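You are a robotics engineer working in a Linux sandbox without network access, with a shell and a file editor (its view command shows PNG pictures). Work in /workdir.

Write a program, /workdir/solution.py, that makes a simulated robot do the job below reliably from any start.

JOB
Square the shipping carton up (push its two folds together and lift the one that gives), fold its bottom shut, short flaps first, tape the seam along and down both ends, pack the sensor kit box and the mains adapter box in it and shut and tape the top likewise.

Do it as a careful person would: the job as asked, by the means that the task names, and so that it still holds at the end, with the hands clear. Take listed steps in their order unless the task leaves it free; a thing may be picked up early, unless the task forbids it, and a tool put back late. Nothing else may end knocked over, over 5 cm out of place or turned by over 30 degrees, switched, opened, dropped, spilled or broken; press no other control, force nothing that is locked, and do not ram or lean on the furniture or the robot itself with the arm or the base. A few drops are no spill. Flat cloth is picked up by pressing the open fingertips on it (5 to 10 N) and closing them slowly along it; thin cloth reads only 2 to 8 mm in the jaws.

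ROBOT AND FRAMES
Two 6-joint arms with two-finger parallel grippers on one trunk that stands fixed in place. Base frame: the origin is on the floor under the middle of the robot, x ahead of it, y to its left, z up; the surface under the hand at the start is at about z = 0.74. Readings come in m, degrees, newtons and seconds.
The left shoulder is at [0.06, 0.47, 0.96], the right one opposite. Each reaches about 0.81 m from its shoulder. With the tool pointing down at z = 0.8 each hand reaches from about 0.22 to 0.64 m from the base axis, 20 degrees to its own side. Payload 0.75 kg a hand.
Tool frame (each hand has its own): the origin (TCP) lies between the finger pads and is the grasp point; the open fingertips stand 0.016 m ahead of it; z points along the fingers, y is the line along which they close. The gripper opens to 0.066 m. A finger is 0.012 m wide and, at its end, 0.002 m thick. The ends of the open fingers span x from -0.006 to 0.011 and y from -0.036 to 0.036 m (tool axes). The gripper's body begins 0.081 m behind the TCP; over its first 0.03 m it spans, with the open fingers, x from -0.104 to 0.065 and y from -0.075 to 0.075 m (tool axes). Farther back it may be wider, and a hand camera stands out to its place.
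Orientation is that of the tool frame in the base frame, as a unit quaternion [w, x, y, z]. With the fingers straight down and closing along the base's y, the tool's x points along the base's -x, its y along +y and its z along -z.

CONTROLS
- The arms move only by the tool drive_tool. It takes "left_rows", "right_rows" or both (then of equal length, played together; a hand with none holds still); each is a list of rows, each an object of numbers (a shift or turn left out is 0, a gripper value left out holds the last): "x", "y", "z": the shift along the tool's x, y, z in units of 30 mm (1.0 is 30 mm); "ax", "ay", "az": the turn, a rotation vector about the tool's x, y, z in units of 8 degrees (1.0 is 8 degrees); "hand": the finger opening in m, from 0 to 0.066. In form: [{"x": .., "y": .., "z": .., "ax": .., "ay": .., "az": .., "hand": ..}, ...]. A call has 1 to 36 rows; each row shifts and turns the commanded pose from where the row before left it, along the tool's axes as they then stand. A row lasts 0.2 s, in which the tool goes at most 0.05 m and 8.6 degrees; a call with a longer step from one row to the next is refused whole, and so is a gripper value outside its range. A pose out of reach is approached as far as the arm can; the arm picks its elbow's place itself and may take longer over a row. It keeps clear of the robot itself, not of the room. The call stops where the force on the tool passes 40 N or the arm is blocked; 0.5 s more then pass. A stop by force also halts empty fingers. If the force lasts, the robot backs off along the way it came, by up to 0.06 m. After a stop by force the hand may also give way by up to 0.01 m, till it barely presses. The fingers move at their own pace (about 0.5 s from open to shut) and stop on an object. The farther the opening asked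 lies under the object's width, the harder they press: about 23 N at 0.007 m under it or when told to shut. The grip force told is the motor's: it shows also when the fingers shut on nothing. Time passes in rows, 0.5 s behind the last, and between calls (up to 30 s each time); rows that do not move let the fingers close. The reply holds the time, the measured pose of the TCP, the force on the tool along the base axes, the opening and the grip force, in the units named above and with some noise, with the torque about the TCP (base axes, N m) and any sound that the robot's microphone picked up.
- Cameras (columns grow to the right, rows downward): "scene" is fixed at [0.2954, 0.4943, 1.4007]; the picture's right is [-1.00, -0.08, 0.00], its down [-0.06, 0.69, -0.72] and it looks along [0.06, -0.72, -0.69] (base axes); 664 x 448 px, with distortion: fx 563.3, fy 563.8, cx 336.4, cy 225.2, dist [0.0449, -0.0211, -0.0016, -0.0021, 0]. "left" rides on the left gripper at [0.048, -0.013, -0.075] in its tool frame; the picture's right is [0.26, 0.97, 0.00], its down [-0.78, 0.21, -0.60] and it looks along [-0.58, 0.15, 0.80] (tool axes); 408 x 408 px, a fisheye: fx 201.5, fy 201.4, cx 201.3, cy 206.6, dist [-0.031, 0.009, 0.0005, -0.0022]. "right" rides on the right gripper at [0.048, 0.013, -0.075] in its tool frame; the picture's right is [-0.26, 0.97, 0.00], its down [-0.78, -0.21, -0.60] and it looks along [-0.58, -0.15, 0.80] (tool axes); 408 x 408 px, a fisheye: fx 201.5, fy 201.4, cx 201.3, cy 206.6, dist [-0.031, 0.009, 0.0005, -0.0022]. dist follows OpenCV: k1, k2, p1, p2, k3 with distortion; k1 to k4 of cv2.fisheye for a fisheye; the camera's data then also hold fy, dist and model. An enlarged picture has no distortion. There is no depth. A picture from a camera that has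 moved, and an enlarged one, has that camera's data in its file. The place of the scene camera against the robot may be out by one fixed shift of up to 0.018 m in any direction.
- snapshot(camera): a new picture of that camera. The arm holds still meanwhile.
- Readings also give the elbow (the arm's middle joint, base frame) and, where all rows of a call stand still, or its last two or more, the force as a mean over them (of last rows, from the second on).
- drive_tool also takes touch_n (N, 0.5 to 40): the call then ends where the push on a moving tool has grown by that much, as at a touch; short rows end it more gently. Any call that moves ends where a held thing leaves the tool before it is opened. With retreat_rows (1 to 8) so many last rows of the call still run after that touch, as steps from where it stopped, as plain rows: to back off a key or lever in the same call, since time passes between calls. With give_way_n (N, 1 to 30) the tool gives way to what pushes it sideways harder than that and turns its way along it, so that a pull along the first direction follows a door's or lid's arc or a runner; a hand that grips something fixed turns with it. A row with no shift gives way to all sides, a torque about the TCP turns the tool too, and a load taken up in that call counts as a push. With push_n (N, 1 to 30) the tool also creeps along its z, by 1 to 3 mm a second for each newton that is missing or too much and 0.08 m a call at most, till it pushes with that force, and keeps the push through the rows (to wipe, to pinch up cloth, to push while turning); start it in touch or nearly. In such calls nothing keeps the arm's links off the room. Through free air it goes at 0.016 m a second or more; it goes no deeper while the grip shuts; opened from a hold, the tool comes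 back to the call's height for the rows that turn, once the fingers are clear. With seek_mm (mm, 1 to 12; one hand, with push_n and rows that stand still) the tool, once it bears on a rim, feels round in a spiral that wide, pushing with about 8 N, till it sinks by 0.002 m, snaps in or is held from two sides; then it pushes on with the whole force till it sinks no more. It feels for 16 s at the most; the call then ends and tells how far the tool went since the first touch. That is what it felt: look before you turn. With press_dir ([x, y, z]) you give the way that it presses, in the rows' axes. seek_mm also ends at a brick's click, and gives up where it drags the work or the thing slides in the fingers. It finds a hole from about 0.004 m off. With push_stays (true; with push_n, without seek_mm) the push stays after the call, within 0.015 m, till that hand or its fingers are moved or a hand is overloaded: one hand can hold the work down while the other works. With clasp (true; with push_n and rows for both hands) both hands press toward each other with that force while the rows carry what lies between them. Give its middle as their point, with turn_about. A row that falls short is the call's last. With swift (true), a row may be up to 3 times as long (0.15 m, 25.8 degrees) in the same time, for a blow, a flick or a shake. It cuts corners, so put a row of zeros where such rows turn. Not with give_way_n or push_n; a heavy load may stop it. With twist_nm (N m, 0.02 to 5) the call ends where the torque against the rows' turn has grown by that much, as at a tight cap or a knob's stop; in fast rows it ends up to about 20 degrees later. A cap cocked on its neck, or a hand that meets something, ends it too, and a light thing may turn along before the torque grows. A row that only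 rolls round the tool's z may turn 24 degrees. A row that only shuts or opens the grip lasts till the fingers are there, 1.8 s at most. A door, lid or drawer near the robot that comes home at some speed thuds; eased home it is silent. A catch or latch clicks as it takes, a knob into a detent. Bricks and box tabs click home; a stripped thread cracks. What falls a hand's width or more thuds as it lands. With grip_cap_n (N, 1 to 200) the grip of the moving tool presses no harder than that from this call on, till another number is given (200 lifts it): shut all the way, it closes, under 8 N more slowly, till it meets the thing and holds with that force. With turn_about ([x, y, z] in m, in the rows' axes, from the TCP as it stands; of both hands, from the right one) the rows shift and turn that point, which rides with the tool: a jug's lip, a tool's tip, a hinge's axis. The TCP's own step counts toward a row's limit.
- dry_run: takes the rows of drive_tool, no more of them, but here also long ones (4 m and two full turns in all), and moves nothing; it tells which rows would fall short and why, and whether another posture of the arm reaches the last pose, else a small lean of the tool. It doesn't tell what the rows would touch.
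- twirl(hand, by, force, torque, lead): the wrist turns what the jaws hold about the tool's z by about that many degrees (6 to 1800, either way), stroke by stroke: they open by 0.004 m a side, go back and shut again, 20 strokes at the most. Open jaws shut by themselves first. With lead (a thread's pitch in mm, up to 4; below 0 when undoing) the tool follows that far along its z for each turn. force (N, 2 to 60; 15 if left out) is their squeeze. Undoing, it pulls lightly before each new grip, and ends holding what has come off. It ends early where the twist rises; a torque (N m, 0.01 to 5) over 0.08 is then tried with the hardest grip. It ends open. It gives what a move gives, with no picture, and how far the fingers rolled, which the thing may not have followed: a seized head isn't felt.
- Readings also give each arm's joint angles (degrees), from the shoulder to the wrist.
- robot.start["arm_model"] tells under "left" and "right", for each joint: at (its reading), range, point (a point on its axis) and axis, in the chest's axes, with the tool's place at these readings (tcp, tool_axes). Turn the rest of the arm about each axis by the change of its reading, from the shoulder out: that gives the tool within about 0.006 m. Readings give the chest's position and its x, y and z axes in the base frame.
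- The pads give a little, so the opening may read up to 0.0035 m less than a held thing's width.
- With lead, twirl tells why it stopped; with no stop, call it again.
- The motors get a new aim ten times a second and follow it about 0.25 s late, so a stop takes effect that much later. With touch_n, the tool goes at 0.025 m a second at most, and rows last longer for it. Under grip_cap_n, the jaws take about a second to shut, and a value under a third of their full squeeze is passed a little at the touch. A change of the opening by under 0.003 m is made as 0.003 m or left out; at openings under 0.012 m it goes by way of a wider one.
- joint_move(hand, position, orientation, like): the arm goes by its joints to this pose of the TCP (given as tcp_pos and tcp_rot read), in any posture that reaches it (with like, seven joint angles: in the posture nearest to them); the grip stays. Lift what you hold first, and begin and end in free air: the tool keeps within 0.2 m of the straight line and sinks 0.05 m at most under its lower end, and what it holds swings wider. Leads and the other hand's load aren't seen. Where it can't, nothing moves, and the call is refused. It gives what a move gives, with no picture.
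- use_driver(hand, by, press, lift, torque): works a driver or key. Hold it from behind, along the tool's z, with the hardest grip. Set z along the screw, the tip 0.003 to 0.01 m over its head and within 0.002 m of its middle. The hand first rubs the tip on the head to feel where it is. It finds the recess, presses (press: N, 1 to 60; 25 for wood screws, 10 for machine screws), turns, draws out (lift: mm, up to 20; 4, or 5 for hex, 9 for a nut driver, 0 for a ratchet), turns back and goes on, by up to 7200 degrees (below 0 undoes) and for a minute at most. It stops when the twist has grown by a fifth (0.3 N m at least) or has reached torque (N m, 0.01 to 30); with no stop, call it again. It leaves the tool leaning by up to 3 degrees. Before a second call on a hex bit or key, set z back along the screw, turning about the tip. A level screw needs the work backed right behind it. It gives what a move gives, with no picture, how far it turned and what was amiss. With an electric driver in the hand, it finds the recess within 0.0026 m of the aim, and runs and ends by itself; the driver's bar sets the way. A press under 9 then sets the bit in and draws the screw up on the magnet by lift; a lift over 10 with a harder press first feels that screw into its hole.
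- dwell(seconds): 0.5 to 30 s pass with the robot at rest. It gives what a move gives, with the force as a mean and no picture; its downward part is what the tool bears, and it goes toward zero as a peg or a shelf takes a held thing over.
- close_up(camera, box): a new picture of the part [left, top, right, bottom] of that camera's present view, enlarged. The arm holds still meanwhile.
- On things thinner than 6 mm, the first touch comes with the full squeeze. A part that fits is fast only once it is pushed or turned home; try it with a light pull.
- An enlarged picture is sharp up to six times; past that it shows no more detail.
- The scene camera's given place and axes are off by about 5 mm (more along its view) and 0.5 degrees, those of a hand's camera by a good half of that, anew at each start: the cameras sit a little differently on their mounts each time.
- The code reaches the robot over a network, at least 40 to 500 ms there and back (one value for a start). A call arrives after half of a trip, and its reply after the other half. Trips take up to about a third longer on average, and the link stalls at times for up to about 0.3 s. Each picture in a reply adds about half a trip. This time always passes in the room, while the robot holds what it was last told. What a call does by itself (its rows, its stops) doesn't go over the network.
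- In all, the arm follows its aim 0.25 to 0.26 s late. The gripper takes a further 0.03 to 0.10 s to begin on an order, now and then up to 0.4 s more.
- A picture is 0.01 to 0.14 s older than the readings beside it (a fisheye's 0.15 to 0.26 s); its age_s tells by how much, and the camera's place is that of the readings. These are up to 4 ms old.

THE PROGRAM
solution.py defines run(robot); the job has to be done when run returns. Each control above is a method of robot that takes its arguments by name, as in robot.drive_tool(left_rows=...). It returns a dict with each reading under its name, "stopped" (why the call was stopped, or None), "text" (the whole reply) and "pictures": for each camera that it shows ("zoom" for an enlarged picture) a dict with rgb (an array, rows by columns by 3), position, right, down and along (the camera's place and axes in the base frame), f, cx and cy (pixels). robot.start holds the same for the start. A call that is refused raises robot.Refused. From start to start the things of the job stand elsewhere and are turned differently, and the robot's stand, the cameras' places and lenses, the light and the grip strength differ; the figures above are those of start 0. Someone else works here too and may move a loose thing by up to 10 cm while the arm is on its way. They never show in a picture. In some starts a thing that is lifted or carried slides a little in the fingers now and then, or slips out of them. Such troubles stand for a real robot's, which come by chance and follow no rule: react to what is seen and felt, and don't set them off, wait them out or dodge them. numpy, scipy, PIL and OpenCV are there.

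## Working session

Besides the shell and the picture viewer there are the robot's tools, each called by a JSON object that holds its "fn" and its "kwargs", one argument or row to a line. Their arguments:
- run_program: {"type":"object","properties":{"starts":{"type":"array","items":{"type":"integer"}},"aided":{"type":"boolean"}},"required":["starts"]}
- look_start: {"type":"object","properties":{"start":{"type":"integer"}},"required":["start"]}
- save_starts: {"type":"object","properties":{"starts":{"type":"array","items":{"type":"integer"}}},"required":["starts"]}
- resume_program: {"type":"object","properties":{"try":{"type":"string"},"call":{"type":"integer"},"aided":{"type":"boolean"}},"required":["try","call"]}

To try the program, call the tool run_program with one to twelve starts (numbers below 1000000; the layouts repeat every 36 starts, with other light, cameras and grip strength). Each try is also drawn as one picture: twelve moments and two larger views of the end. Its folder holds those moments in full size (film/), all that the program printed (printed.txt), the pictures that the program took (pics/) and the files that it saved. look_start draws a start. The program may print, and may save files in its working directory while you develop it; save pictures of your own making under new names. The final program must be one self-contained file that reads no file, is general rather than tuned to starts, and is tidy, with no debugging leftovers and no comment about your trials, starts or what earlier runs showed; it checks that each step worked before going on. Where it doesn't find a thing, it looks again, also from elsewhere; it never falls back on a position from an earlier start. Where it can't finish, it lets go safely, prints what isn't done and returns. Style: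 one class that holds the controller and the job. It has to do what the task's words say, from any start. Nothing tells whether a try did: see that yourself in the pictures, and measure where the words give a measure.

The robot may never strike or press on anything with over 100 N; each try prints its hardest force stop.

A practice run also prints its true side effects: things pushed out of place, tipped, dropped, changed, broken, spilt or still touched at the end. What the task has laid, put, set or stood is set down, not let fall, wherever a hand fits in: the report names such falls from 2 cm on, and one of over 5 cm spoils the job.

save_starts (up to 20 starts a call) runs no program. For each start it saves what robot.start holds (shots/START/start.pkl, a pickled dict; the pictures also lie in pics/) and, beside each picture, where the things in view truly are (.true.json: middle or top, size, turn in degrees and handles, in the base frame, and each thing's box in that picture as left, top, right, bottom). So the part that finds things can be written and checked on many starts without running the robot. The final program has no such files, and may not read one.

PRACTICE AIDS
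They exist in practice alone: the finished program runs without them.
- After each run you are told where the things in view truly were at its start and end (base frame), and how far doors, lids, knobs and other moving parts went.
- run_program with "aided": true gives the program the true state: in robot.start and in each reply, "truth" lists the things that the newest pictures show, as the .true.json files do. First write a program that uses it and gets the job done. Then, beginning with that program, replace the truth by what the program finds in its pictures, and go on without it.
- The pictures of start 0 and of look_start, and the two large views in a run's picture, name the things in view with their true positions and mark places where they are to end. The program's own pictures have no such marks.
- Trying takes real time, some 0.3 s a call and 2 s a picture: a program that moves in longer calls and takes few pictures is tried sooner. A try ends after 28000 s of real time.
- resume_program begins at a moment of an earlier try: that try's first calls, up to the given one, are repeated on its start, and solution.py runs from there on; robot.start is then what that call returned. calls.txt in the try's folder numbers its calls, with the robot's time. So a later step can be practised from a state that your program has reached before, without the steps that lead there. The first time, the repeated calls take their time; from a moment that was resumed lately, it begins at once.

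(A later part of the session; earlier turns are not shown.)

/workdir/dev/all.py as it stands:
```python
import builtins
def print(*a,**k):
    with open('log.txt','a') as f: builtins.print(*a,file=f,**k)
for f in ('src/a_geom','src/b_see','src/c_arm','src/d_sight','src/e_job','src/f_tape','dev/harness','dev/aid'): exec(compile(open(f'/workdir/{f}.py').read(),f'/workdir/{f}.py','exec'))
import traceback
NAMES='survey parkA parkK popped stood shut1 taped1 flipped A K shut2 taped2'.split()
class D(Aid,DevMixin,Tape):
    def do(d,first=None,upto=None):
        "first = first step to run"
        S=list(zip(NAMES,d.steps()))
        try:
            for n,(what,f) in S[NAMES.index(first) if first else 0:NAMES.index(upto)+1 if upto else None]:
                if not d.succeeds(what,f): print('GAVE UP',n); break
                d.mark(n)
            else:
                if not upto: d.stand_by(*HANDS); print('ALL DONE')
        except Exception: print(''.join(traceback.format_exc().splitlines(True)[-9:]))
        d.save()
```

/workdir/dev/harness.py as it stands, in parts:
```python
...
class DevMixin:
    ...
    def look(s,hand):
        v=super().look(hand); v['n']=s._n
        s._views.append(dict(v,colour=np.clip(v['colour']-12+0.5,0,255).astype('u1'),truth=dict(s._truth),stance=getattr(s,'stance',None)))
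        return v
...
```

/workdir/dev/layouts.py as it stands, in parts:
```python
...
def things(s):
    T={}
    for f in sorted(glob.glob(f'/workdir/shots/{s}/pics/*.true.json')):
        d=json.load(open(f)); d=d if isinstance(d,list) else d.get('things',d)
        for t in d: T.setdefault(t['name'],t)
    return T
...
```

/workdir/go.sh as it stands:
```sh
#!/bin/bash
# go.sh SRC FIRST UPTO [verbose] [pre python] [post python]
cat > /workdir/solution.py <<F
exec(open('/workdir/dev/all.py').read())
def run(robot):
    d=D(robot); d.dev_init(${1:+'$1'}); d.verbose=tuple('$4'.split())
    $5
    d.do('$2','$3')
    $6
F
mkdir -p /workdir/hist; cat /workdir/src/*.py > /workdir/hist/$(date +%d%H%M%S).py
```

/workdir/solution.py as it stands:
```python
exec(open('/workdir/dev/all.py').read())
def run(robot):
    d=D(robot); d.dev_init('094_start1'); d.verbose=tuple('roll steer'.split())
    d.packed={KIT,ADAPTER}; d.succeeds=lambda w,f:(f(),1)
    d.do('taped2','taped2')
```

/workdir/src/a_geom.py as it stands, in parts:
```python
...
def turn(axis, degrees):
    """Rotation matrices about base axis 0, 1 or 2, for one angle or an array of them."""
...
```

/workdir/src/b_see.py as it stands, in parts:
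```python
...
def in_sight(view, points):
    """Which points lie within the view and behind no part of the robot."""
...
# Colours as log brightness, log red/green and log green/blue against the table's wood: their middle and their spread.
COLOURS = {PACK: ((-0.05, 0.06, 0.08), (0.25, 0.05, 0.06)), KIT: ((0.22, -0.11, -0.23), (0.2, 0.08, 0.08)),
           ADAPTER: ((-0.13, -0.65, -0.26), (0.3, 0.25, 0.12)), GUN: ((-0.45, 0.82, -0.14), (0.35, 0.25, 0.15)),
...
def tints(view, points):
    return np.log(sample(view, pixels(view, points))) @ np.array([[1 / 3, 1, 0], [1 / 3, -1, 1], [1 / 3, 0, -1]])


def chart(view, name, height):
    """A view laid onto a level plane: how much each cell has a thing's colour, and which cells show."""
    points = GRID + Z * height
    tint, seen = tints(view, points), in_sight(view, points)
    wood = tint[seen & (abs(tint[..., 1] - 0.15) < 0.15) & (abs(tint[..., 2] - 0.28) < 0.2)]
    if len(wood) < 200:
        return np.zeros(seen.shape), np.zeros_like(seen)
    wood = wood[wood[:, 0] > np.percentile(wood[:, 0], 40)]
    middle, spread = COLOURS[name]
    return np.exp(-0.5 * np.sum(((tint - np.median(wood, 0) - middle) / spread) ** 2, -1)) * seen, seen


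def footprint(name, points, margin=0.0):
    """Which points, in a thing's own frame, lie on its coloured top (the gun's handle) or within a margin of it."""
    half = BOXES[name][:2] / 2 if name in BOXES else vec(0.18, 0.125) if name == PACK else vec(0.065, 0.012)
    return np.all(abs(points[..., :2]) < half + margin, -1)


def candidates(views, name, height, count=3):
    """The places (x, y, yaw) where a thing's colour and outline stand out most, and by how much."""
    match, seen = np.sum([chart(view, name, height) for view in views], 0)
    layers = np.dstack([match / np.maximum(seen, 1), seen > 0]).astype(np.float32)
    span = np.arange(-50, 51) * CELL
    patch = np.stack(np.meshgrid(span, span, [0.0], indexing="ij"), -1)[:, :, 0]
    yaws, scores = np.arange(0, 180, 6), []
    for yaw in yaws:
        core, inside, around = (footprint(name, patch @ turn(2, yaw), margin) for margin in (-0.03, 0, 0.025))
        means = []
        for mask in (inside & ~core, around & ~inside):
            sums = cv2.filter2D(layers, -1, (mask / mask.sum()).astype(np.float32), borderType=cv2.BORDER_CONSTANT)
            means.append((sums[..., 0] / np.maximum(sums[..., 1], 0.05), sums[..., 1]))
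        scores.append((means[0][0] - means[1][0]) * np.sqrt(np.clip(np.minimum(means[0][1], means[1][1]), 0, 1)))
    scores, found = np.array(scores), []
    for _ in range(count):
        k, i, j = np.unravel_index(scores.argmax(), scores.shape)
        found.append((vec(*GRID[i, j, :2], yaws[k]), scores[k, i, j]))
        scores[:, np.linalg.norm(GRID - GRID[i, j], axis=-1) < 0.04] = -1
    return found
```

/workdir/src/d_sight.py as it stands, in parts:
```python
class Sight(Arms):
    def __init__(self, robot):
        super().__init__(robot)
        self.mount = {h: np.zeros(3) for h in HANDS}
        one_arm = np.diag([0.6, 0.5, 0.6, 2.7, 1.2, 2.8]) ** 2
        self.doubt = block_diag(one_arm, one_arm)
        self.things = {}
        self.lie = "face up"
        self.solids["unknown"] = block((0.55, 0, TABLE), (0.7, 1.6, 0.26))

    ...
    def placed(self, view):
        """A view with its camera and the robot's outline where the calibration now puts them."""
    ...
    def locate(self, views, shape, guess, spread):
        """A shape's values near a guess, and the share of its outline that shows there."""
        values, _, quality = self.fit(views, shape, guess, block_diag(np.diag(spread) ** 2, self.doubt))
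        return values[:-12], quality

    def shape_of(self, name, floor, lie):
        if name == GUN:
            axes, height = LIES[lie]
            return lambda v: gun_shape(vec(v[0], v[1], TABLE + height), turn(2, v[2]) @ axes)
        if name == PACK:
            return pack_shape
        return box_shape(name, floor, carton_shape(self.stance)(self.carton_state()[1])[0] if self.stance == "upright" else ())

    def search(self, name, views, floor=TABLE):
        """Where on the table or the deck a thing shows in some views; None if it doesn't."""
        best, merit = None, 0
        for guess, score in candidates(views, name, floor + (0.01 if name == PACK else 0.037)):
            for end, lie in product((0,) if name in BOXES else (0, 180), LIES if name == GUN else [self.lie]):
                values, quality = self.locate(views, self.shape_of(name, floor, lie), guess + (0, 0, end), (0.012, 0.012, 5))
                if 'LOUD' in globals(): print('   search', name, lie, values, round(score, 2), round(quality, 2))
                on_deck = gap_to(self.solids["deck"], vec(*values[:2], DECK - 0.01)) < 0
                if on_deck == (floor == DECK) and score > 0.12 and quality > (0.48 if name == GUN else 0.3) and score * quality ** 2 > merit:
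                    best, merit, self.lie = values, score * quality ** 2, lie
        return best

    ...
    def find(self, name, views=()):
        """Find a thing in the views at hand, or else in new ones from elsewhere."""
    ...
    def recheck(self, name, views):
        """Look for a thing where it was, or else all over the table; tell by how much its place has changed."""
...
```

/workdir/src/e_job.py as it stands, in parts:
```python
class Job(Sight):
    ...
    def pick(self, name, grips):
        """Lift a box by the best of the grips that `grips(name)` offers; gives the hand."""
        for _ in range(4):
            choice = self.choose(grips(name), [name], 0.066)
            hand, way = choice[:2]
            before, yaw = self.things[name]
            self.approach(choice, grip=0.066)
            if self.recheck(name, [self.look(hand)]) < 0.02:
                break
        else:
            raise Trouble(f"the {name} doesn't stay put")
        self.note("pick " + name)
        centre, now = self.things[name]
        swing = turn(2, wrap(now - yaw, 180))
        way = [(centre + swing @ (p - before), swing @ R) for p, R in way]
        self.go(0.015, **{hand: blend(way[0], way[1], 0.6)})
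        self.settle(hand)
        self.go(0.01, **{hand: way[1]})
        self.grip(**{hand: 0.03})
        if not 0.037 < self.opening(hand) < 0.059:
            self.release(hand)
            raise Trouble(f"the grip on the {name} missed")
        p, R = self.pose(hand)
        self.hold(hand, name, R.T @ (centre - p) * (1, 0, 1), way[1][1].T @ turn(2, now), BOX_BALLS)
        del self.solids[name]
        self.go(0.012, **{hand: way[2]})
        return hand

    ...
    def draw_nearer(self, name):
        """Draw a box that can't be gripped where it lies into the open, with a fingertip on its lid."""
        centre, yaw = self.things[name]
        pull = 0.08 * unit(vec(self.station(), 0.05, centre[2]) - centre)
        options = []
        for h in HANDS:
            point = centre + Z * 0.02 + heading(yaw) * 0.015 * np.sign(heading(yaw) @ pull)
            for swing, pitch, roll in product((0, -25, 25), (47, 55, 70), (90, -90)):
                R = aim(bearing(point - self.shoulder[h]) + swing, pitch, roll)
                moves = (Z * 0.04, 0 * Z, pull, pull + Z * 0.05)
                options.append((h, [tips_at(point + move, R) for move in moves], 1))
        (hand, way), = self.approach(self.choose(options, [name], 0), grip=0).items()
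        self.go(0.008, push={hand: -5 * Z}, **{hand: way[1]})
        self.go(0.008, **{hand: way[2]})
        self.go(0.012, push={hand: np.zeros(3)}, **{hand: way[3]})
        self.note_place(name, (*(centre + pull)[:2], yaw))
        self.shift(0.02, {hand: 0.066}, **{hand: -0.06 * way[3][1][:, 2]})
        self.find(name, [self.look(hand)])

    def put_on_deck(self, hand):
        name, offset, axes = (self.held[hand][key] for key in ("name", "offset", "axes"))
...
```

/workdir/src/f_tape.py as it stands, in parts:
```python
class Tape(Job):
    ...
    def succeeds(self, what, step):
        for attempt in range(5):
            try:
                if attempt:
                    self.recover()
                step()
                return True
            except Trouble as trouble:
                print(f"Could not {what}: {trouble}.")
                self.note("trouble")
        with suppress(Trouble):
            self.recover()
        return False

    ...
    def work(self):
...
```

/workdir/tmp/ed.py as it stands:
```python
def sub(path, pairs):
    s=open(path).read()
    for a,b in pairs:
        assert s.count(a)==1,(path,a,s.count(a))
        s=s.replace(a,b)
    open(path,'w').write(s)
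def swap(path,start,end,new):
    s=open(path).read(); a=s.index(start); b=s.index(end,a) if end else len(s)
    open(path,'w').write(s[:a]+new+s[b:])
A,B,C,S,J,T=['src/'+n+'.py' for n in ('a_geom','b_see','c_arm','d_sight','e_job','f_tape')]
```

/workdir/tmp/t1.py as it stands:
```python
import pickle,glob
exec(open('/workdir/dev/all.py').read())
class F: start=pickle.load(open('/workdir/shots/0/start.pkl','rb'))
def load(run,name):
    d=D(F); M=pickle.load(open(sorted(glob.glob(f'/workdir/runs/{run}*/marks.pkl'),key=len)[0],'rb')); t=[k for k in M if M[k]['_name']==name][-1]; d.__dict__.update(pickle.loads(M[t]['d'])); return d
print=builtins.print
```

View /workdir/tmp/o.png

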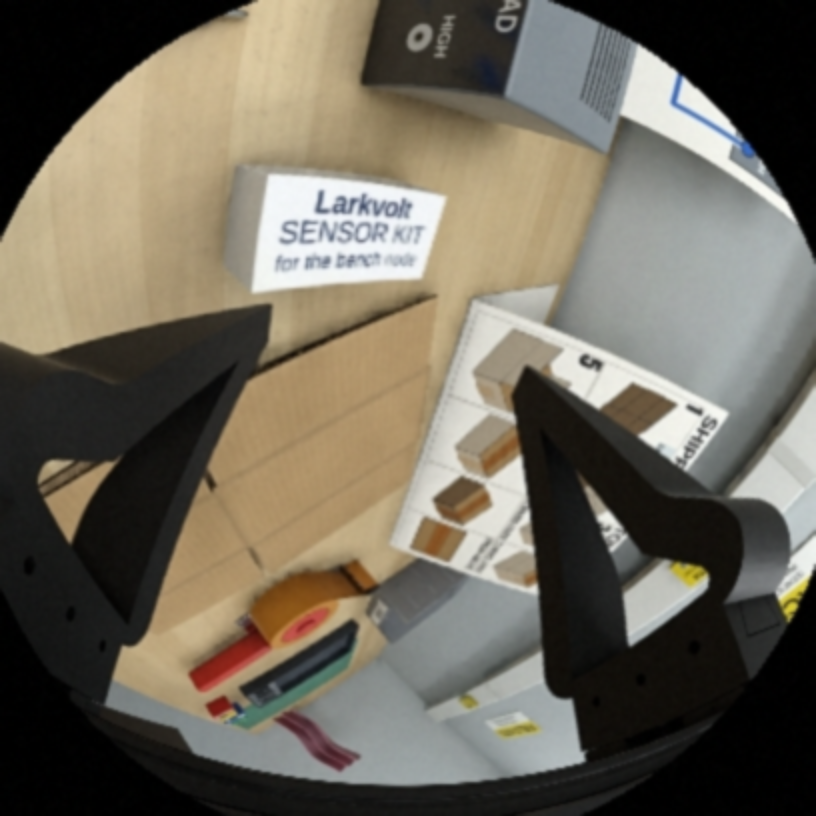

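```bash
cd /workdir && cat > tmp/k3.py <<'E'
exec(open('/workdir/tmp/t1.py').read())
import sys
for r in sys.argv[1:]:
    d=load(r,'survey')
    V=[dict(v,colour=v['colour'].astype('f4')+12) for v in pickle.load(open(glob.glob(f'runs/{r}*/views.pkl')[0],'rb'))]
    T={}
    for v in V[:9]: T.update(v['truth'])
    sets=[[d.placed(v) for v in V[:4]]]
    if r.endswith('24'): sets.append([V[-1]])
    for views in sets:
      if len(views)==1: T=views[0]['truth']
      for name in (KIT,ADAPTER):
        out=[]
        for guess,score in candidates(views,name,TABLE+0.037,6):
            values,q=d.locate(views,d.shape_of(name,TABLE,d.lie),guess,(0.012,0.012,5))
            ok=np.linalg.norm(values[:2]-T[name]['centre'][:2])<0.02
            out.append(f"{'*' if ok else ''}({values[0]-d.edge:.2f} s{score:.2f} q{q:.2f})")
        print(r[4:],name[:5],*out)
E
python -W ignore tmp/k3.py 094_start0 094_start1 094_start3 094_start7 094_start12 094_start17 094_start24 094_start30
```

```text
start0 senso *(0.28 s0.81 q0.82) (0.38 s0.56 q0.67) (0.40 s0.56 q0.53) (0.41 s0.52 q0.58) (0.43 s0.51 q0.47) (0.38 s0.50 q0.60)
start0 mains *(0.13 s0.72 q0.74) (0.16 s0.27 q0.32) (0.10 s0.25 q0.41) (0.12 s0.15 q0.37) (0.14 s0.10 q0.30) (0.39 s0.06 q0.40)
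start1 senso (0.28 s0.63 q0.51) *(0.36 s0.57 q0.47) (0.30 s0.53 q0.52) (0.52 s0.50 q0.33) (0.50 s0.49 q0.34) (0.53 s0.48 q0.30)
start1 mains (0.11 s0.68 q0.56) (0.07 s0.27 q0.27) (0.12 s0.25 q0.38) (0.11 s0.14 q0.38) (0.15 s0.14 q0.18) (0.19 s0.09 q0.40)
start3 senso *(0.22 s0.78 q0.74) (0.47 s0.48 q0.39) (0.47 s0.47 q0.34) (0.40 s0.47 q0.58) (0.45 s0.46 q0.28) (0.41 s0.45 q0.60)
start3 mains *(0.37 s0.67 q0.87) (0.34 s0.27 q0.50) (0.40 s0.27 q0.62) (0.38 s0.14 q0.35) (0.38 s0.10 q0.50) (0.35 s0.08 q0.27)
start7 senso *(0.35 s0.75 q0.68) (0.47 s0.49 q0.36) (0.48 s0.48 q0.35) (0.38 s0.47 q0.60) (0.39 s0.46 q0.63) (0.42 s0.42 q0.56)
start7 mains *(0.38 s0.67 q0.86) (0.42 s0.25 q0.51) (0.36 s0.24 q0.56) (0.39 s0.10 q0.26) (0.37 s0.07 q0.35) (0.39 s0.06 q0.61)
start12 senso *(0.47 s0.59 q0.67) (0.44 s0.43 q0.51) (0.44 s0.42 q0.40) (0.59 s0.42 q0.73) (0.44 s0.41 q0.48) (0.44 s0.40 q0.38)
start12 mains *(0.25 s0.65 q0.95) (0.30 s0.27 q0.43) (0.19 s0.22 q0.33) (0.26 s0.11 q0.44) (0.23 s0.07 q0.41) (0.39 s0.07 q0.43)Traceback (most recent call last):
  File "/workdir/tmp/k3.py", line 4, in <module>
    d=load(r,'survey')
  File "<string>", line 5, in load
IndexError: list index out of range
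```

```bash
cd /workdir && head -20 runs/094_start1/printed.txt; cat > tmp/k4.py <<'E'
exec(open('/workdir/tmp/t1.py').read())
r='094_start1'
d=load(r,'survey')
V=[dict(v,colour=v['colour'].astype('f4')+12) for v in pickle.load(open(glob.glob(f'runs/{r}*/views.pkl')[0],'rb'))]
print(d.things, d.offset)
for v in V[:10]: print(v['n'],[v['truth'].get(k,{}).get('centre') for k in (KIT,ADAPTER)])
cv2.imwrite('tmp/o.png',np.hstack([v['colour'][:,:,::-1]-12 for v in V[:4]]))
E
python -W ignore tmp/k4.py
```

```text
== MARK survey call 22 t=34.7 real=38
   recheck mains adapter box [0.3447 0.044  2.3786] 0.95
   mains  err [11. -3.] 0.4
== MARK parkA call 41 t=67.6 real=68
   recheck sensor kit box [  0.5812   0.0525 149.7501] 0.82
   sensor err [ 4. -3.] 0.8
== MARK parkK call 62 t=101.9 real=103
   recheck flat carton [   0.3746   -0.2001 -114.0404] 0.62
   flat c err [ 6. -3.] 1.0 [ 0.3746 -0.2001] -114
   recheck flat carton [  0.3977  -0.0305 -90.3484] 0.63
   flat c err [ 5. -2.] 1.2 [ 0.3977 -0.0305] -90
== MARK lined call 74 t=129.2 real=131
[105] lyi true 385 -16 89 15 0 0 0 0 | guess 13 15 1 | fit 4 -9 -0 1 -2 0 1 -1 [0.65]
== MARK popped call 105 t=177.3 real=194
[120] inv true 378 5 89 0 0 0 0 0 | guess 13 -5 1 | fit 6 -13 -2 -1 -1 5 2 -4 [0.61 0.36]
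== MARK stood call 120 t=220.0 real=248
[138] inv true 379 -6 88 3 104 105 -1 -1 | guess 4 -2 -1 | fit 2 -6 0 -0 -1 -2 2 -2 [0.67 0.61]
== MARK short call 138 t=245.8 real=279
[156] inv true 374 -11 78 2 91 92 47 46 | guess 7 -2 10 | fit 6 -8 -0 -1 6 11 -4 -2 [0.67 0.51]
== MARK shut1 call 156 t=275.5 real=309
{'flat carton': (array([ 0.3746, -0.199 ,  0.747 ]), np.float64(-114.9937090462787)), 'tape gun': (array([ 0.4061, -0.5002,  0.769 ]), np.float64(23.199736758171355)), 'sensor kit box': (array([0.5969, 0.0519, 0.76  ]), np.float64(150.94543459519036)), 'mains adapter box': (array([0.3376, 0.0426, 0.76  ]), np.float64(2.308751288449372))} {'left': array([-1.2046,  0.038 , -0.3593,  2.8377,  0.0862,  0.7398]), 'right': array([ 1.0289, -0.2201,  0.0114, -3.5002, -2.5116, -0.8193])}
3 [[0.572, 0.004, 0.76], [0.315, 0.05, 0.76]]
5 [[0.572, 0.004, 0.76], [0.315, 0.05, 0.76]]
8 [[0.572, 0.004, 0.76], [0.315, 0.05, 0.76]]
10 [[0.572, 0.004, 0.76], [0.315, 0.05, 0.76]]
12 [[0.572, 0.004, 0.76], [0.315, 0.05, 0.76]]
14 [[0.572, 0.004, 0.76], [0.315, 0.05, 0.76]]
17 [[0.572, 0.004, 0.76], [0.315, 0.05, 0.76]]
19 [[0.572, 0.004, 0.76], [0.315, 0.05, 0.76]]
21 [[0.572, 0.004, 0.76], [0.315, 0.05, 0.76]]
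23 [[0.572, 0.004, 0.76], [0.315, 0.05, 0.76]][ WARN:0@0.431] global loadsave.cpp:1063 imwrite_ Unsupported depth image for selected encoder is fallbacked to CV_8U.
```

View /workdir/tmp/o.png

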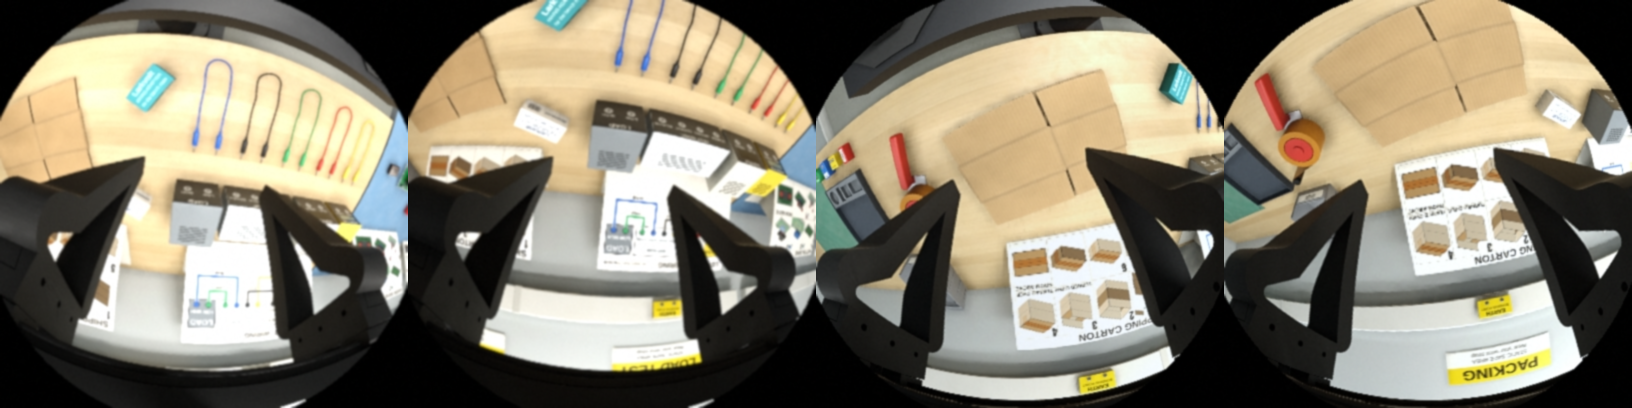

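```bash
cd /workdir && cat > tmp/e.py <<'E'
from ed import *
swap(B,'def candidates(',None,'''def candidates(views, name, floor, count=3):
    """The places (x, y, yaw) where a thing's colour and outline stand out most from what it lies on, and by how much."""
    match, seen = np.sum([chart(view, name, floor + (0.01 if name == PACK else 0.037)) for view in views], 0)
    bare = np.max([chart(view, "table", TABLE)[0] > 0.25 for view in views], 0) | (floor == DECK)
    layers = np.dstack([match / np.maximum(seen, 1), bare & (seen > 0), seen > 0]).astype(np.float32)
    span = np.arange(-50, 51) * CELL
    patch = np.stack(np.meshgrid(span, span, [0.0], indexing="ij"), -1)[:, :, 0]
    yaws, scores = np.arange(0, 180, 6), []
    for yaw in yaws:
        core, inside, around = (footprint(name, patch @ turn(2, yaw), margin) for margin in (-0.03, 0, 0.025))
        sums = np.array([cv2.filter2D(layers, -1, (mask / mask.sum()).astype(np.float32), borderType=cv2.BORDER_CONSTANT)
                         for mask in (inside & ~core, around & ~inside)])
        on, beside = sums / np.maximum(sums[..., 2:], 0.05)
        shown = np.clip(sums[..., 2].min(0), 0, 1)
        scores.append((on[..., 0] - beside[..., 0]) * np.minimum(beside[..., 1] / 0.7, 1) * np.sqrt(shown))
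    scores, found = np.array(scores), []
    for _ in range(count):
        k, i, j = np.unravel_index(scores.argmax(), scores.shape)
        found.append((vec(*GRID[i, j, :2], yaws[k]), scores[k, i, j]))
        scores[:, np.linalg.norm(GRID - GRID[i, j], axis=-1) < 0.04] = -1
    return found
''')
sub(S,[("candidates(views, name, floor + (0.01 if name == PACK else 0.037))","candidates(views, name, floor)")])
E
PYTHONPATH=tmp python tmp/e.py; cat > tmp/k3.py <<'E'
exec(open('/workdir/tmp/t1.py').read())
import sys
for r in sys.argv[1:]:
    try: d=load(r,'survey')
    except Exception: continue
    V=[dict(v,colour=v['colour'].astype('f4')+12) for v in pickle.load(open(f'runs/{r}/views.pkl','rb'))]
    T={}
    for v in V[:4]: T.update(v['truth'])
    sets=[[d.placed(v) for v in V[:4]]]
    if r.endswith('24'): sets.append([V[-1]])
    for views in sets:
      if len(views)==1: T=views[0]['truth']
      for name in (KIT,ADAPTER,GUN,PACK):
        out=[]
        for guess,score in candidates(views,name,TABLE,4):
            if name in BOXES:
                values,q=d.locate(views,d.shape_of(name,TABLE,d.lie),guess,(0.012,0.012,5))
                ok=np.linalg.norm(values[:2]-T[name]['centre'][:2])<0.02
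            else: values,q=guess,0; ok=np.linalg.norm(values[:2]-d.things[name][0][:2])<0.03
            out.append(f"{'*' if ok else ''}({values[0]-d.edge:.2f} s{score:.2f} q{q:.2f})")
        print(r[4:],name[:5],*out)
E
python -W ignore tmp/k3.py 094_start0 094_start1 094_start3 094_start7 094_start12 094_start17 094_start24 094_start30
```

```text
start0 senso *(0.28 s0.81 q0.82) (0.45 s0.42 q0.38) (0.44 s0.41 q0.30) (0.45 s0.41 q0.49)
start0 mains *(0.13 s0.72 q0.74) (0.16 s0.27 q0.32) (0.10 s0.25 q0.41) (0.12 s0.15 q0.37)
start0 tape  *(0.22 s0.39 q0.00) (0.18 s0.32 q0.00) (0.14 s0.15 q0.00) (0.03 s0.15 q0.00)
start0 flat  *(0.13 s0.54 q0.00) (0.14 s0.31 q0.00) (0.13 s0.30 q0.00) (0.15 s0.29 q0.00)
start1 senso *(0.39 s0.68 q0.60) (0.42 s0.41 q0.45) (0.49 s0.38 q0.24) (0.35 s0.37 q0.36)
start1 mains *(0.14 s0.70 q0.88) (0.11 s0.31 q0.55) (0.18 s0.30 q0.53) (0.12 s0.12 q0.46)
start1 tape  *(0.20 s0.24 q0.00) (0.32 s0.16 q0.00) (0.32 s0.16 q0.00) (0.16 s0.16 q0.00)
start1 flat  *(0.17 s0.50 q0.00) (0.19 s0.27 q0.00) (0.15 s0.26 q0.00) (0.21 s0.26 q0.00)
start3 senso *(0.22 s0.78 q0.74) (0.47 s0.48 q0.39) (0.47 s0.47 q0.34) (0.25 s0.44 q0.54)
start3 mains *(0.37 s0.67 q0.87) (0.40 s0.27 q0.62) (0.34 s0.26 q0.50) (0.38 s0.14 q0.35)
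start3 tape  *(0.17 s0.38 q0.00) (0.13 s0.33 q0.00) (0.09 s0.19 q0.00) (0.30 s0.15 q0.00)
start3 flat  *(0.15 s0.50 q0.00) (0.17 s0.29 q0.00) (0.13 s0.26 q0.00) (0.19 s0.26 q0.00)
start7 senso *(0.35 s0.73 q0.68) (0.48 s0.46 q0.34) (0.60 s0.41 q0.52) (0.46 s0.39 q0.47)
start7 mains *(0.38 s0.67 q0.86) (0.42 s0.25 q0.51) (0.36 s0.24 q0.56) (0.39 s0.09 q0.26)
start7 tape  *(0.20 s0.48 q0.00) (0.16 s0.39 q0.00) (0.24 s0.21 q0.00) (0.12 s0.17 q0.00)
start7 flat  *(0.18 s0.59 q0.00) (0.17 s0.35 q0.00) (0.19 s0.34 q0.00) (0.16 s0.32 q0.00)
start12 senso *(0.47 s0.59 q0.67) (0.45 s0.36 q0.50) (0.51 s0.34 q0.43) (0.44 s0.33 q0.40)
start12 mains *(0.25 s0.65 q0.95) (0.30 s0.27 q0.43) (0.19 s0.22 q0.33) (0.26 s0.10 q0.44)
start12 tape  *(0.14 s0.37 q0.00) (0.10 s0.31 q0.00) (0.28 s0.16 q0.00) (0.26 s0.15 q0.00)
start12 flat  *(0.19 s0.58 q0.00) (0.18 s0.34 q0.00) (0.20 s0.33 q0.00) (0.25 s0.32 q0.00)
start24 senso *(0.36 s0.75 q0.74) (0.47 s0.44 q0.38) (0.47 s0.43 q0.38) (0.33 s0.42 q0.57)
start24 mains *(0.14 s0.72 q0.90) (0.19 s0.29 q0.43) (0.11 s0.25 q0.61) (0.15 s0.12 q0.42)
start24 tape  *(0.15 s0.54 q0.00) (0.11 s0.35 q0.00) (0.27 s0.21 q0.00) (0.19 s0.21 q0.00)
start24 flat  *(0.26 s0.56 q0.00) (0.21 s0.32 q0.00) (0.30 s0.31 q0.00) (0.34 s0.30 q0.00)
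start24 senso (0.47 s0.53 q0.38) (0.52 s0.48 q0.40) (0.44 s0.46 q0.41) (0.44 s0.43 q0.38)
start24 mains (0.06 s0.09 q0.62) (0.44 s0.07 q0.45) (0.54 s0.06 q0.45) (0.00 s0.06 q0.00)
start24 tape  *(0.14 s0.41 q0.00) (0.10 s0.28 q0.00) *(0.17 s0.17 q0.00) (0.11 s0.16 q0.00)
start24 flat  *(0.26 s0.49 q0.00) (0.32 s0.31 q0.00) (0.30 s0.31 q0.00) (0.31 s0.29 q0.00)
start30 senso *(0.29 s0.86 q0.72) (0.48 s0.47 q0.33) (0.49 s0.47 q0.36) (0.50 s0.45 q0.36)
start30 mains *(0.11 s0.75 q0.92) (0.12 s0.29 q0.46) (0.09 s0.25 q0.46) (0.14 s0.09 q0.23)
start30 tape  *(0.18 s0.40 q0.00) (0.14 s0.31 q0.00) (0.30 s0.16 q0.00) (0.26 s0.15 q0.00)
start30 flat  *(0.25 s0.63 q0.00) (0.24 s0.37 q0.00) (0.27 s0.35 q0.00) (0.22 s0.32 q0.00)
```

```bash
cd /workdir && cat > tmp/k2.py <<'E'
exec(open('/workdir/tmp/t1.py').read())
d=load('094_start24','parkA')
V=pickle.load(open('runs/094_start24/views.pkl','rb'))
v=dict(V[-1],colour=V[-1]['colour'].astype('f4')+12)
m,s=chart(v,KIT,TABLE+0.037); t,_=chart(v,'table',TABLE)
P=vec(0.505,0.139,0.777)+np.array([[a,b,0] for a in (-0.045,0,0.045) for b in (-0.022,0.022)])
tint=tints(v,GRID+Z*0.777); wood=tint[s & (abs(tint[..., 1] - 0.15) < 0.15) & (abs(tint[..., 2] - 0.28) < 0.2)]; wood = wood[wood[:, 0] > np.percentile(wood[:, 0], 40)]
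print(tints(v,P[None])[0]-np.median(wood,0), in_sight(v,P))
im=np.dstack([m,t,s*0.3])[::-1,::-1]
cv2.imwrite('tmp/o.png',cv2.resize((im*255).astype('u1'),None,fx=3,fy=3,interpolation=0))
for sp in (0.008,0.015,0.02): print(d.locate([v],d.shape_of(KIT,TABLE,d.lie),(0.49,0.135,174),(sp,sp,8)))
E
python -W ignore tmp/k2.py
```

```text
[[ 0.4787 -0.1166 -0.2308]
 [ 0.4821 -0.1153 -0.2471]
 [ 0.4775 -0.1226 -0.2489]
 [ 0.4794 -0.1222 -0.2452]
 [ 0.4704 -0.1094 -0.2368]
 [ 0.3135 -0.0851 -0.1815]] [ True  True  True  True  True  True]
(array([  0.4958,   0.1388, 174.5415]), np.float64(0.8754700524271004))
(array([  0.4962,   0.1391, 174.5662]), np.float64(0.8723030968052377))
(array([  0.4963,   0.1392, 174.6506]), np.float64(0.8751724658038154))
```

View /workdir/tmp/o.png

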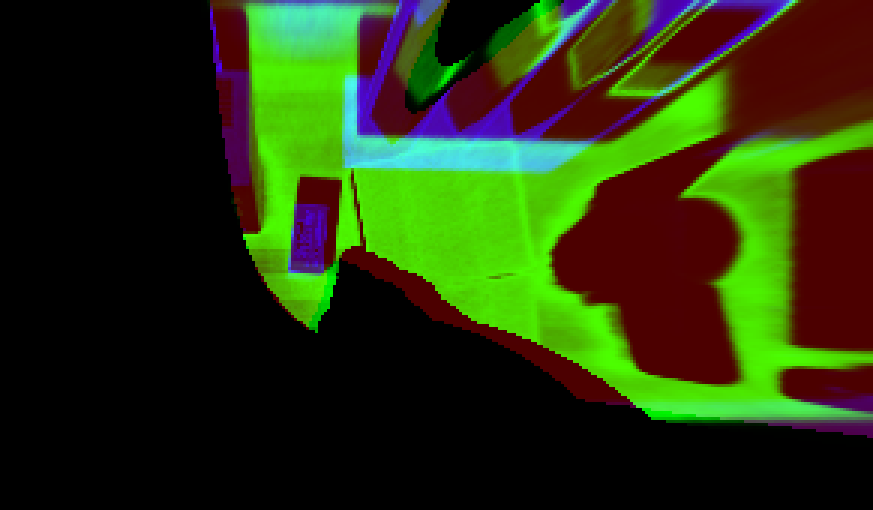

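```bash
cd /workdir && cat > tmp/e.py <<'E'
from ed import *
sub(B,[("KIT: ((0.22, -0.11, -0.23), (0.2, 0.08, 0.08))","KIT: ((0.3, -0.11, -0.23), (0.22, 0.08, 0.08))"),
("""    return np.exp(-0.5 * np.sum(((tint - np.median(wood, 0) - middle) / spread) ** 2, -1)) * seen, seen""",
"""    tint = np.minimum(tint - np.median(wood, 0), (0.3, np.inf, np.inf))
    return np.exp(-0.5 * np.sum(((tint - middle) / spread) ** 2, -1)) * seen, seen""")])
sub(J,[("""        self.find(name, [self.look(hand)])

    def put_on_deck""","""        self.recheck(name, [self.look(hand)])

    def put_on_deck""")])
sub(S,[("""                if on_deck == (floor == DECK) and score > 0.12 and quality > (0.48 if name == GUN else 0.3) and score * quality ** 2 > merit:
""","""                least = 0.3 if name == PACK else 0.48
                if on_deck == (floor == DECK) and score > 0.12 and quality > least and score * quality ** 2 > merit:
""")])
sub(T,[("            except Trouble as trouble:\n                print(","            except (Trouble, self.robot.Refused) as trouble:\n                print(")])
E
PYTHONPATH=tmp python tmp/e.py; python -W ignore tmp/k3.py 094_start0 094_start1 094_start3 094_start7 094_start12 094_start17 094_start24 094_start30 | grep senso
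cat > build.py <<'E'
import re,sys,ast
R=lambda n:open(f'/workdir/src/{n}.py').read()
HEAD='''"""Square up, tape, pack and seal a shipping carton with two soft-jointed arms.

The hand cameras first calibrate the joints and find the things; the two boxes wait on the robot's deck while the
carton is opened, shut and taped at its bottom, and turned over. Every step is checked in new pictures, and after a
mishap the robot frees its hands, looks again and repeats the step."""

'''
def clean(s):
    return ''.join(l for l in s.splitlines(True) if not re.search(r"in globals\(\)|self\.(note|seen|mark)\(",l))
inits,bodies=[],[]
for n in ('c_arm','d_sight','e_job','f_tape'):
    s=clean(R(n)).split('\n',1)[1]
    m=re.match(r"    def __init__\(self, robot\):\n((?:        .*\n)+)\n",s)
    if m: inits.append(m.group(1).replace("        super().__init__(robot)\n","")); s=s[m.end():]
    bodies.append(s.strip('\n'))
out=HEAD+clean(R('a_geom')).strip('\n')+'\n\n\n'+clean(R('b_see')).strip('\n')+'\n\n\nclass Packer:\n    """The controller of both arms and their cameras, and the job that it does."""\n\n    def __init__(self, robot):\n'+''.join(inits)+'\n'+'\n\n'.join(bodies)+'\n\n\ndef run(robot):\n    Packer(robot).work()\n'
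tree=ast.parse(out)
names=[f.name for c in tree.body if isinstance(c,ast.ClassDef) for f in c.body if isinstance(f,ast.FunctionDef)]
assert len(names)==len(set(names)),[n for n in names if names.count(n)>1]
for n in names+[f.name for f in tree.body if isinstance(f,ast.FunctionDef)]+re.findall(r'\b[A-Z_]{3,}\b',R('a_geom')):
    if len(re.findall(r'\b'+n+r'\b',out))<2 and n not in('__init__','run'): print('unused',n)
print(len(out.splitlines()),'lines; longest',max(map(len,out.splitlines())))
open(sys.argv[1] if len(sys.argv)>1 else '/workdir/solution.py','w').write(out)
E
python build.py /workdir/tmp/final.py
```

```text
start0 senso *(0.28 s0.76 q0.82) (0.45 s0.40 q0.37) (0.44 s0.40 q0.48) (0.45 s0.40 q0.38)
start1 senso *(0.39 s0.60 q0.60) (0.42 s0.36 q0.45) (0.49 s0.33 q0.29) (0.49 s0.33 q0.30)
start3 senso *(0.22 s0.74 q0.74) (0.48 s0.43 q0.31) (0.46 s0.43 q0.27) (0.47 s0.43 q0.39)
start7 senso *(0.35 s0.68 q0.68) (0.48 s0.44 q0.34) (0.63 s0.39 q0.70) (0.48 s0.37 q0.38)
start12 senso *(0.47 s0.54 q0.67) (0.44 s0.36 q0.33) (0.43 s0.35 q0.31) (0.43 s0.33 q0.34)
start24 senso *(0.36 s0.69 q0.74) (0.47 s0.43 q0.38) (0.47 s0.42 q0.38) (0.33 s0.38 q0.57)
start24 senso *(0.30 s0.63 q0.87) (0.48 s0.57 q0.35) (0.44 s0.48 q0.43) (0.69 s0.47 q0.00)
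start30 senso *(0.29 s0.79 q0.72) (0.49 s0.42 q0.36) (0.48 s0.42 q0.33) (0.64 s0.40 q0.67)
1744 lines; longest 142
```

```bash
cd /workdir && ./go.sh "" "" "" "long"
```

```text
(no output)
```

{"fn": "run_program", "kwargs": {
  "starts": [0,2,3,5,7,12,14,17,24,30],
  "aided": true
}}

```text
start 0: the program ran to its end; ended at 1041 s after 611 calls; force stops 0; side effects: pk node is still touched; pk adapter is still touched; picture: runs/103_start0/film.png
truly, at the start (base frame, m): shipping carton middle [0.322, -0.133, 0.742], turned -80.0 degrees; sensor kit box middle [0.477, 0.026, 0.76], turned 50.0 degrees; shipping carton inside top [0.278, -0.141, 0.818], turned -80.0 degrees; mains adapter box middle [0.329, 0.071, 0.76], turned -134.0 degrees; shipping carton back top flap middle [0.435, -0.266, 0.751], turned to 0.0 degrees (shut 90.0, open 0.0); shipping carton back wall middle [0.348, -0.281, 0.751], turned to 178.0 degrees (shut 90.0, open 0.0); shipping carton back bottom flap middle [0.26, -0.296, 0.751], turned to 0.0 degrees (shut 90.0, open 0.0); red tape gun middle [0.502, -0.491, 0.769], turned 17.0 degrees; blue patch lead middle [0.313, 0.172, 0.743]; shipping carton front top flap middle [0.41, -0.118, 0.742], turned to 0.0 degrees (shut 90.0, open 0.0); shipping carton left wall middle [0.317, -0.104, 0.748], turned to 2.0 degrees (shut 90.0, open 0.0); blue patch plug middle [0.422, 0.148, 0.746], turned -90.0 degrees; shipping carton left bottom flap middle [0.233, -0.118, 0.748], turned to 0.0 degrees (shut 90.0, open 0.0); shipping carton left top flap middle [0.401, -0.089, 0.748], turned to 0.0 degrees (shut 90.0, open 0.0); blue patch plug middle [0.422, 0.196, 0.746], turned -90.0 degrees; shipping carton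 front bottom flap middle [0.235, -0.148, 0.742], turned to 0.0 degrees (shut 90.0, open 0.0)
truly, at the end (base frame, m): shipping carton middle [0.305, -0.186, 0.866], turned -46.0 degrees; sensor kit box middle [0.098, -0.025, 0.853], turned 60.0 degrees; shipping carton inside top [0.361, -0.133, 0.911], turned -46.0 degrees; mains adapter box middle [0.097, 0.077, 0.853], turned -180.0 degrees; shipping carton left bottom flap middle [0.314, -0.087, 0.913], turned to 90.5 degrees (shut 90.0, open 0.0); shipping carton front bottom flap middle [0.312, -0.18, 0.954], turned to 14.6 degrees (shut 90.0, open 0.0); shipping carton right bottom flap middle [0.411, -0.184, 0.912], turned to 91.8 degrees (shut 90.0, open 0.0); shipping carton left wall middle [0.289, -0.058, 0.866], turned to 87.4 degrees (shut 90.0, open 0.0); shipping carton right wall middle [0.437, -0.213, 0.866], turned to 87.4 degrees (shut 90.0, open 0.0); shipping carton back bottom flap middle [0.399, -0.106, 0.94], turned to 53.2 degrees (shut 90.0, open 0.0); shipping carton back wall middle [0.421, -0.085, 0.866], turned to 92.6 degrees (shut 90.0, open 0.0); shipping carton left top flap middle [0.289, -0.058, 0.782], turned to 0.0 degrees (shut 90.0, open 0.0); shipping carton right top flap middle [0.436, -0.213, 0.782], turned to 0.1 degrees (shut 90.0, open 0.0); shipping carton front top flap middle [0.306, -0.186, 0.778], turned to 1.2 degrees (shut 90.0, open 0.0); shipping carton back top flap middle [0.421, -0.085, 0.778], turned to -0.2 degrees (shut 90.0, open 0.0); red tape gun middle [0.505, -0.49, 0.769], turned 20.0 degrees
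truly, parts that move: shipping carton back top flap turns from 90 (shut) to 0 (open) degrees: 0 at the start, -2.6 to 5.8 on the way, -0.2 at the end; shipping carton back wall turns from 90 (shut) to 0 (open) degrees: 178 at the start, 49.2 to 178 on the way, 92.6 at the end; shipping carton back bottom flap turns from 90 (shut) to 0 (open) degrees: 0 at the start, -1.5 to 90.4 on the way, 53.2 at the end; shipping carton front top flap turns from 90 (shut) to 0 (open) degrees: 0 at the start, -3.1 to 11 on the way, 1.2 at the end; shipping carton left wall turns from 90 (shut) to 0 (open) degrees: 2 at the start, 2 to 130.8 on the way, 87.4 at the end; shipping carton left bottom flap turns from 90 (shut) to 0 (open) degrees: 0 at the start, 0 to 172 on the way, 90.5 at the end; shipping carton left top flap turns from 90 (shut) to 0 (open) degrees: 0 at the start, 0 to 0.1 on the way, 0 at the end; shipping carton front bottom flap turns from 90 (shut) to 0 (open) degrees: 0 at the start, -1.5 to 33.4 on the way, 14.6 at the end

start 2: the program ran to its end; ended at 69 s after 39 calls; force stops 0; side effects: pk adapter is still touched; picture: runs/103_start2/film.png
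truly, at the start (base frame, m): sensor kit box middle [0.597, 0.17, 0.76], turned -23.0 degrees; shipping carton inside top [0.387, -0.061, 0.818], turned -93.0 degrees; mains adapter box middle [0.41, 0.118, 0.76], turned -165.0 degrees; shipping carton back wall middle [0.425, -0.213, 0.751], turned to 178.0 degrees (shut 90.0, open 0.0); shipping carton back bottom flap middle [0.336, -0.209, 0.751], turned to 0.0 degrees (shut 90.0, open 0.0); shipping carton front bottom flap middle [0.343, -0.059, 0.742], turned to 0.0 degrees (shut 90.0, open 0.0); shipping carton back top flap middle [0.514, -0.217, 0.751], turned to 0.0 degrees (shut 90.0, open 0.0); shipping carton left wall middle [0.433, -0.033, 0.748], turned to 2.0 degrees (shut 90.0, open 0.0); shipping carton left bottom flap middle [0.348, -0.029, 0.748], turned to 0.0 degrees (shut 90.0, open 0.0); shipping carton front top flap middle [0.52, -0.067, 0.742], turned to 0.0 degrees (shut 90.0, open 0.0); shipping carton left top flap middle [0.517, -0.037, 0.748], turned to 0.0 degrees (shut 90.0, open 0.0); blue patch plug middle [0.422, 0.248, 0.746], turned -90.0 degrees; blue patch lead middle [0.313, 0.272, 0.743]; blue patch plug middle [0.422, 0.296, 0.746], turned -90.0 degrees; black patch plug middle [0.422, 0.352, 0.746], turned -90.0 degrees; black patch lead middle [0.313, 0.376, 0.743]
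truly, at the end (base frame, m): shipping carton middle [0.431, -0.063, 0.742], turned -93.0 degrees; sensor kit box middle [0.597, 0.17, 0.76], turned -23.0 degrees; shipping carton inside top [0.387, -0.061, 0.818], turned -93.0 degrees; mains adapter box middle [0.102, 0.076, 0.853], turned 120.0 degrees; black patch lead middle [0.313, 0.376, 0.743]; blue patch lead middle [0.313, 0.272, 0.743]; black patch plug middle [0.422, 0.352, 0.746], turned -90.0 degrees; black patch plug middle [0.422, 0.4, 0.746], turned -90.0 degrees; blue patch plug middle [0.422, 0.296, 0.746], turned -90.0 degrees; green patch lead middle [0.313, 0.48, 0.743]; green patch plug middle [0.422, 0.456, 0.746], turned -90.0 degrees; red tape gun middle [0.434, -0.464, 0.769], turned 14.0 degrees; blue patch plug middle [0.422, 0.248, 0.746], turned -90.0 degrees; shipping carton back bottom flap middle [0.336, -0.209, 0.751], turned to 0.0 degrees (shut 90.0, open 0.0); green patch plug middle [0.422, 0.504, 0.746], turned -90.0 degrees; shipping carton back wall middle [0.425, -0.213, 0.751], turned to 178.0 degrees (shut 90.0, open 0.0)
truly, parts that move: shipping carton back wall turns from 90 (shut) to 0 (open) degrees: 178 at the start, 178 to 178 on the way, 178 at the end; shipping carton back bottom flap turns from 90 (shut) to 0 (open) degrees: 0 at the start, 0 to 0 on the way, 0 at the end; shipping carton front bottom flap turns from 90 (shut) to 0 (open) degrees: 0 at the start, 0 to 0 on the way, 0 at the end; shipping carton back top flap turns from 90 (shut) to 0 (open) degrees: 0 at the start, 0 to 0 on the way, 0 at the end; shipping carton left wall turns from 90 (shut) to 0 (open) degrees: 2 at the start, 2 to 2 on the way, 2 at the end; shipping carton left bottom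 flap turns from 90 (shut) to 0 (open) degrees: 0 at the start, 0 to 0 on the way, 0 at the end; shipping carton front top flap turns from 90 (shut) to 0 (open) degrees: 0 at the start, 0 to 0 on the way, 0 at the end; shipping carton left top flap turns from 90 (shut) to 0 (open) degrees: 0 at the start, 0 to 0 on the way, 0 at the end

start 3: the program ran to its end; ended at 572 s after 236 calls; force stops 1, the hardest at 40 N; side effects: pk node is still touched; pk adapter is still touched; picture: runs/103_start3/film.png
truly, at the start (base frame, m): shipping carton middle [0.315, -0.06, 0.742], turned -62.0 degrees; sensor kit box middle [0.423, 0.161, 0.76], turned -7.0 degrees; shipping carton inside top [0.276, -0.08, 0.818], turned -62.0 degrees; mains adapter box middle [0.566, 0.133, 0.76], turned -2.0 degrees; blue patch plug middle [0.422, 0.248, 0.746], turned -90.0 degrees; shipping carton back wall middle [0.385, -0.192, 0.751], turned to 178.0 degrees (shut 90.0, open 0.0); shipping carton back bottom flap middle [0.306, -0.234, 0.751], turned to 0.0 degrees (shut 90.0, open 0.0); blue patch lead middle [0.313, 0.272, 0.743]; shipping carton front bottom flap middle [0.237, -0.101, 0.742], turned to 0.0 degrees (shut 90.0, open 0.0); blue patch plug middle [0.422, 0.296, 0.746], turned -90.0 degrees; shipping carton left wall middle [0.301, -0.033, 0.748], turned to 2.0 degrees (shut 90.0, open 0.0); shipping carton left bottom flap middle [0.226, -0.073, 0.748], turned to 0.0 degrees (shut 90.0, open 0.0); shipping carton back top flap middle [0.464, -0.151, 0.751], turned to 0.0 degrees (shut 90.0, open 0.0); shipping carton front top flap middle [0.394, -0.018, 0.742], turned to 0.0 degrees (shut 90.0, open 0.0); shipping carton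 left top flap middle [0.376, 0.007, 0.748], turned to 0.0 degrees (shut 90.0, open 0.0); black patch plug middle [0.422, 0.352, 0.746], turned -90.0 degrees
truly, at the end (base frame, m): shipping carton middle [0.295, 0.001, 0.742], turned -88.0 degrees; sensor kit box middle [0.084, -0.023, 0.853], turned -91.0 degrees; shipping carton inside top [0.25, -0.001, 0.818], turned -88.0 degrees; mains adapter box middle [0.096, 0.073, 0.853], turned -31.0 degrees; shipping carton back top flap middle [0.384, -0.003, 0.896], turned to -1.1 degrees (shut 90.0, open 0.0); shipping carton back wall middle [0.295, -0.006, 0.895], turned to 92.6 degrees (shut 90.0, open 0.0); shipping carton left top flap middle [0.377, 0.107, 0.819], turned to 0.0 degrees (shut 90.0, open 0.0); shipping carton left wall middle [0.292, 0.104, 0.819], turned to 87.4 degrees (shut 90.0, open 0.0); shipping carton back bottom flap middle [0.209, -0.008, 0.881], turned to 21.4 degrees (shut 90.0, open 0.0); shipping carton right top flap middle [0.383, -0.107, 0.818], turned to 0.0 degrees (shut 90.0, open 0.0); shipping carton right wall middle [0.298, -0.109, 0.819], turned to 87.4 degrees (shut 90.0, open 0.0); shipping carton right bottom flap middle [0.251, -0.073, 0.82], turned to 91.3 degrees (shut 90.0, open 0.0); blue patch plug middle [0.422, 0.248, 0.746], turned -90.0 degrees; shipping carton front top flap middle [0.384, 0.004, 0.742], turned to 1.1 degrees (shut 90.0, open 0.0); blue patch lead middle [0.313, 0.272, 0.743]; blue patch plug middle [0.422, 0.296, 0.746], turned -90.0 degrees
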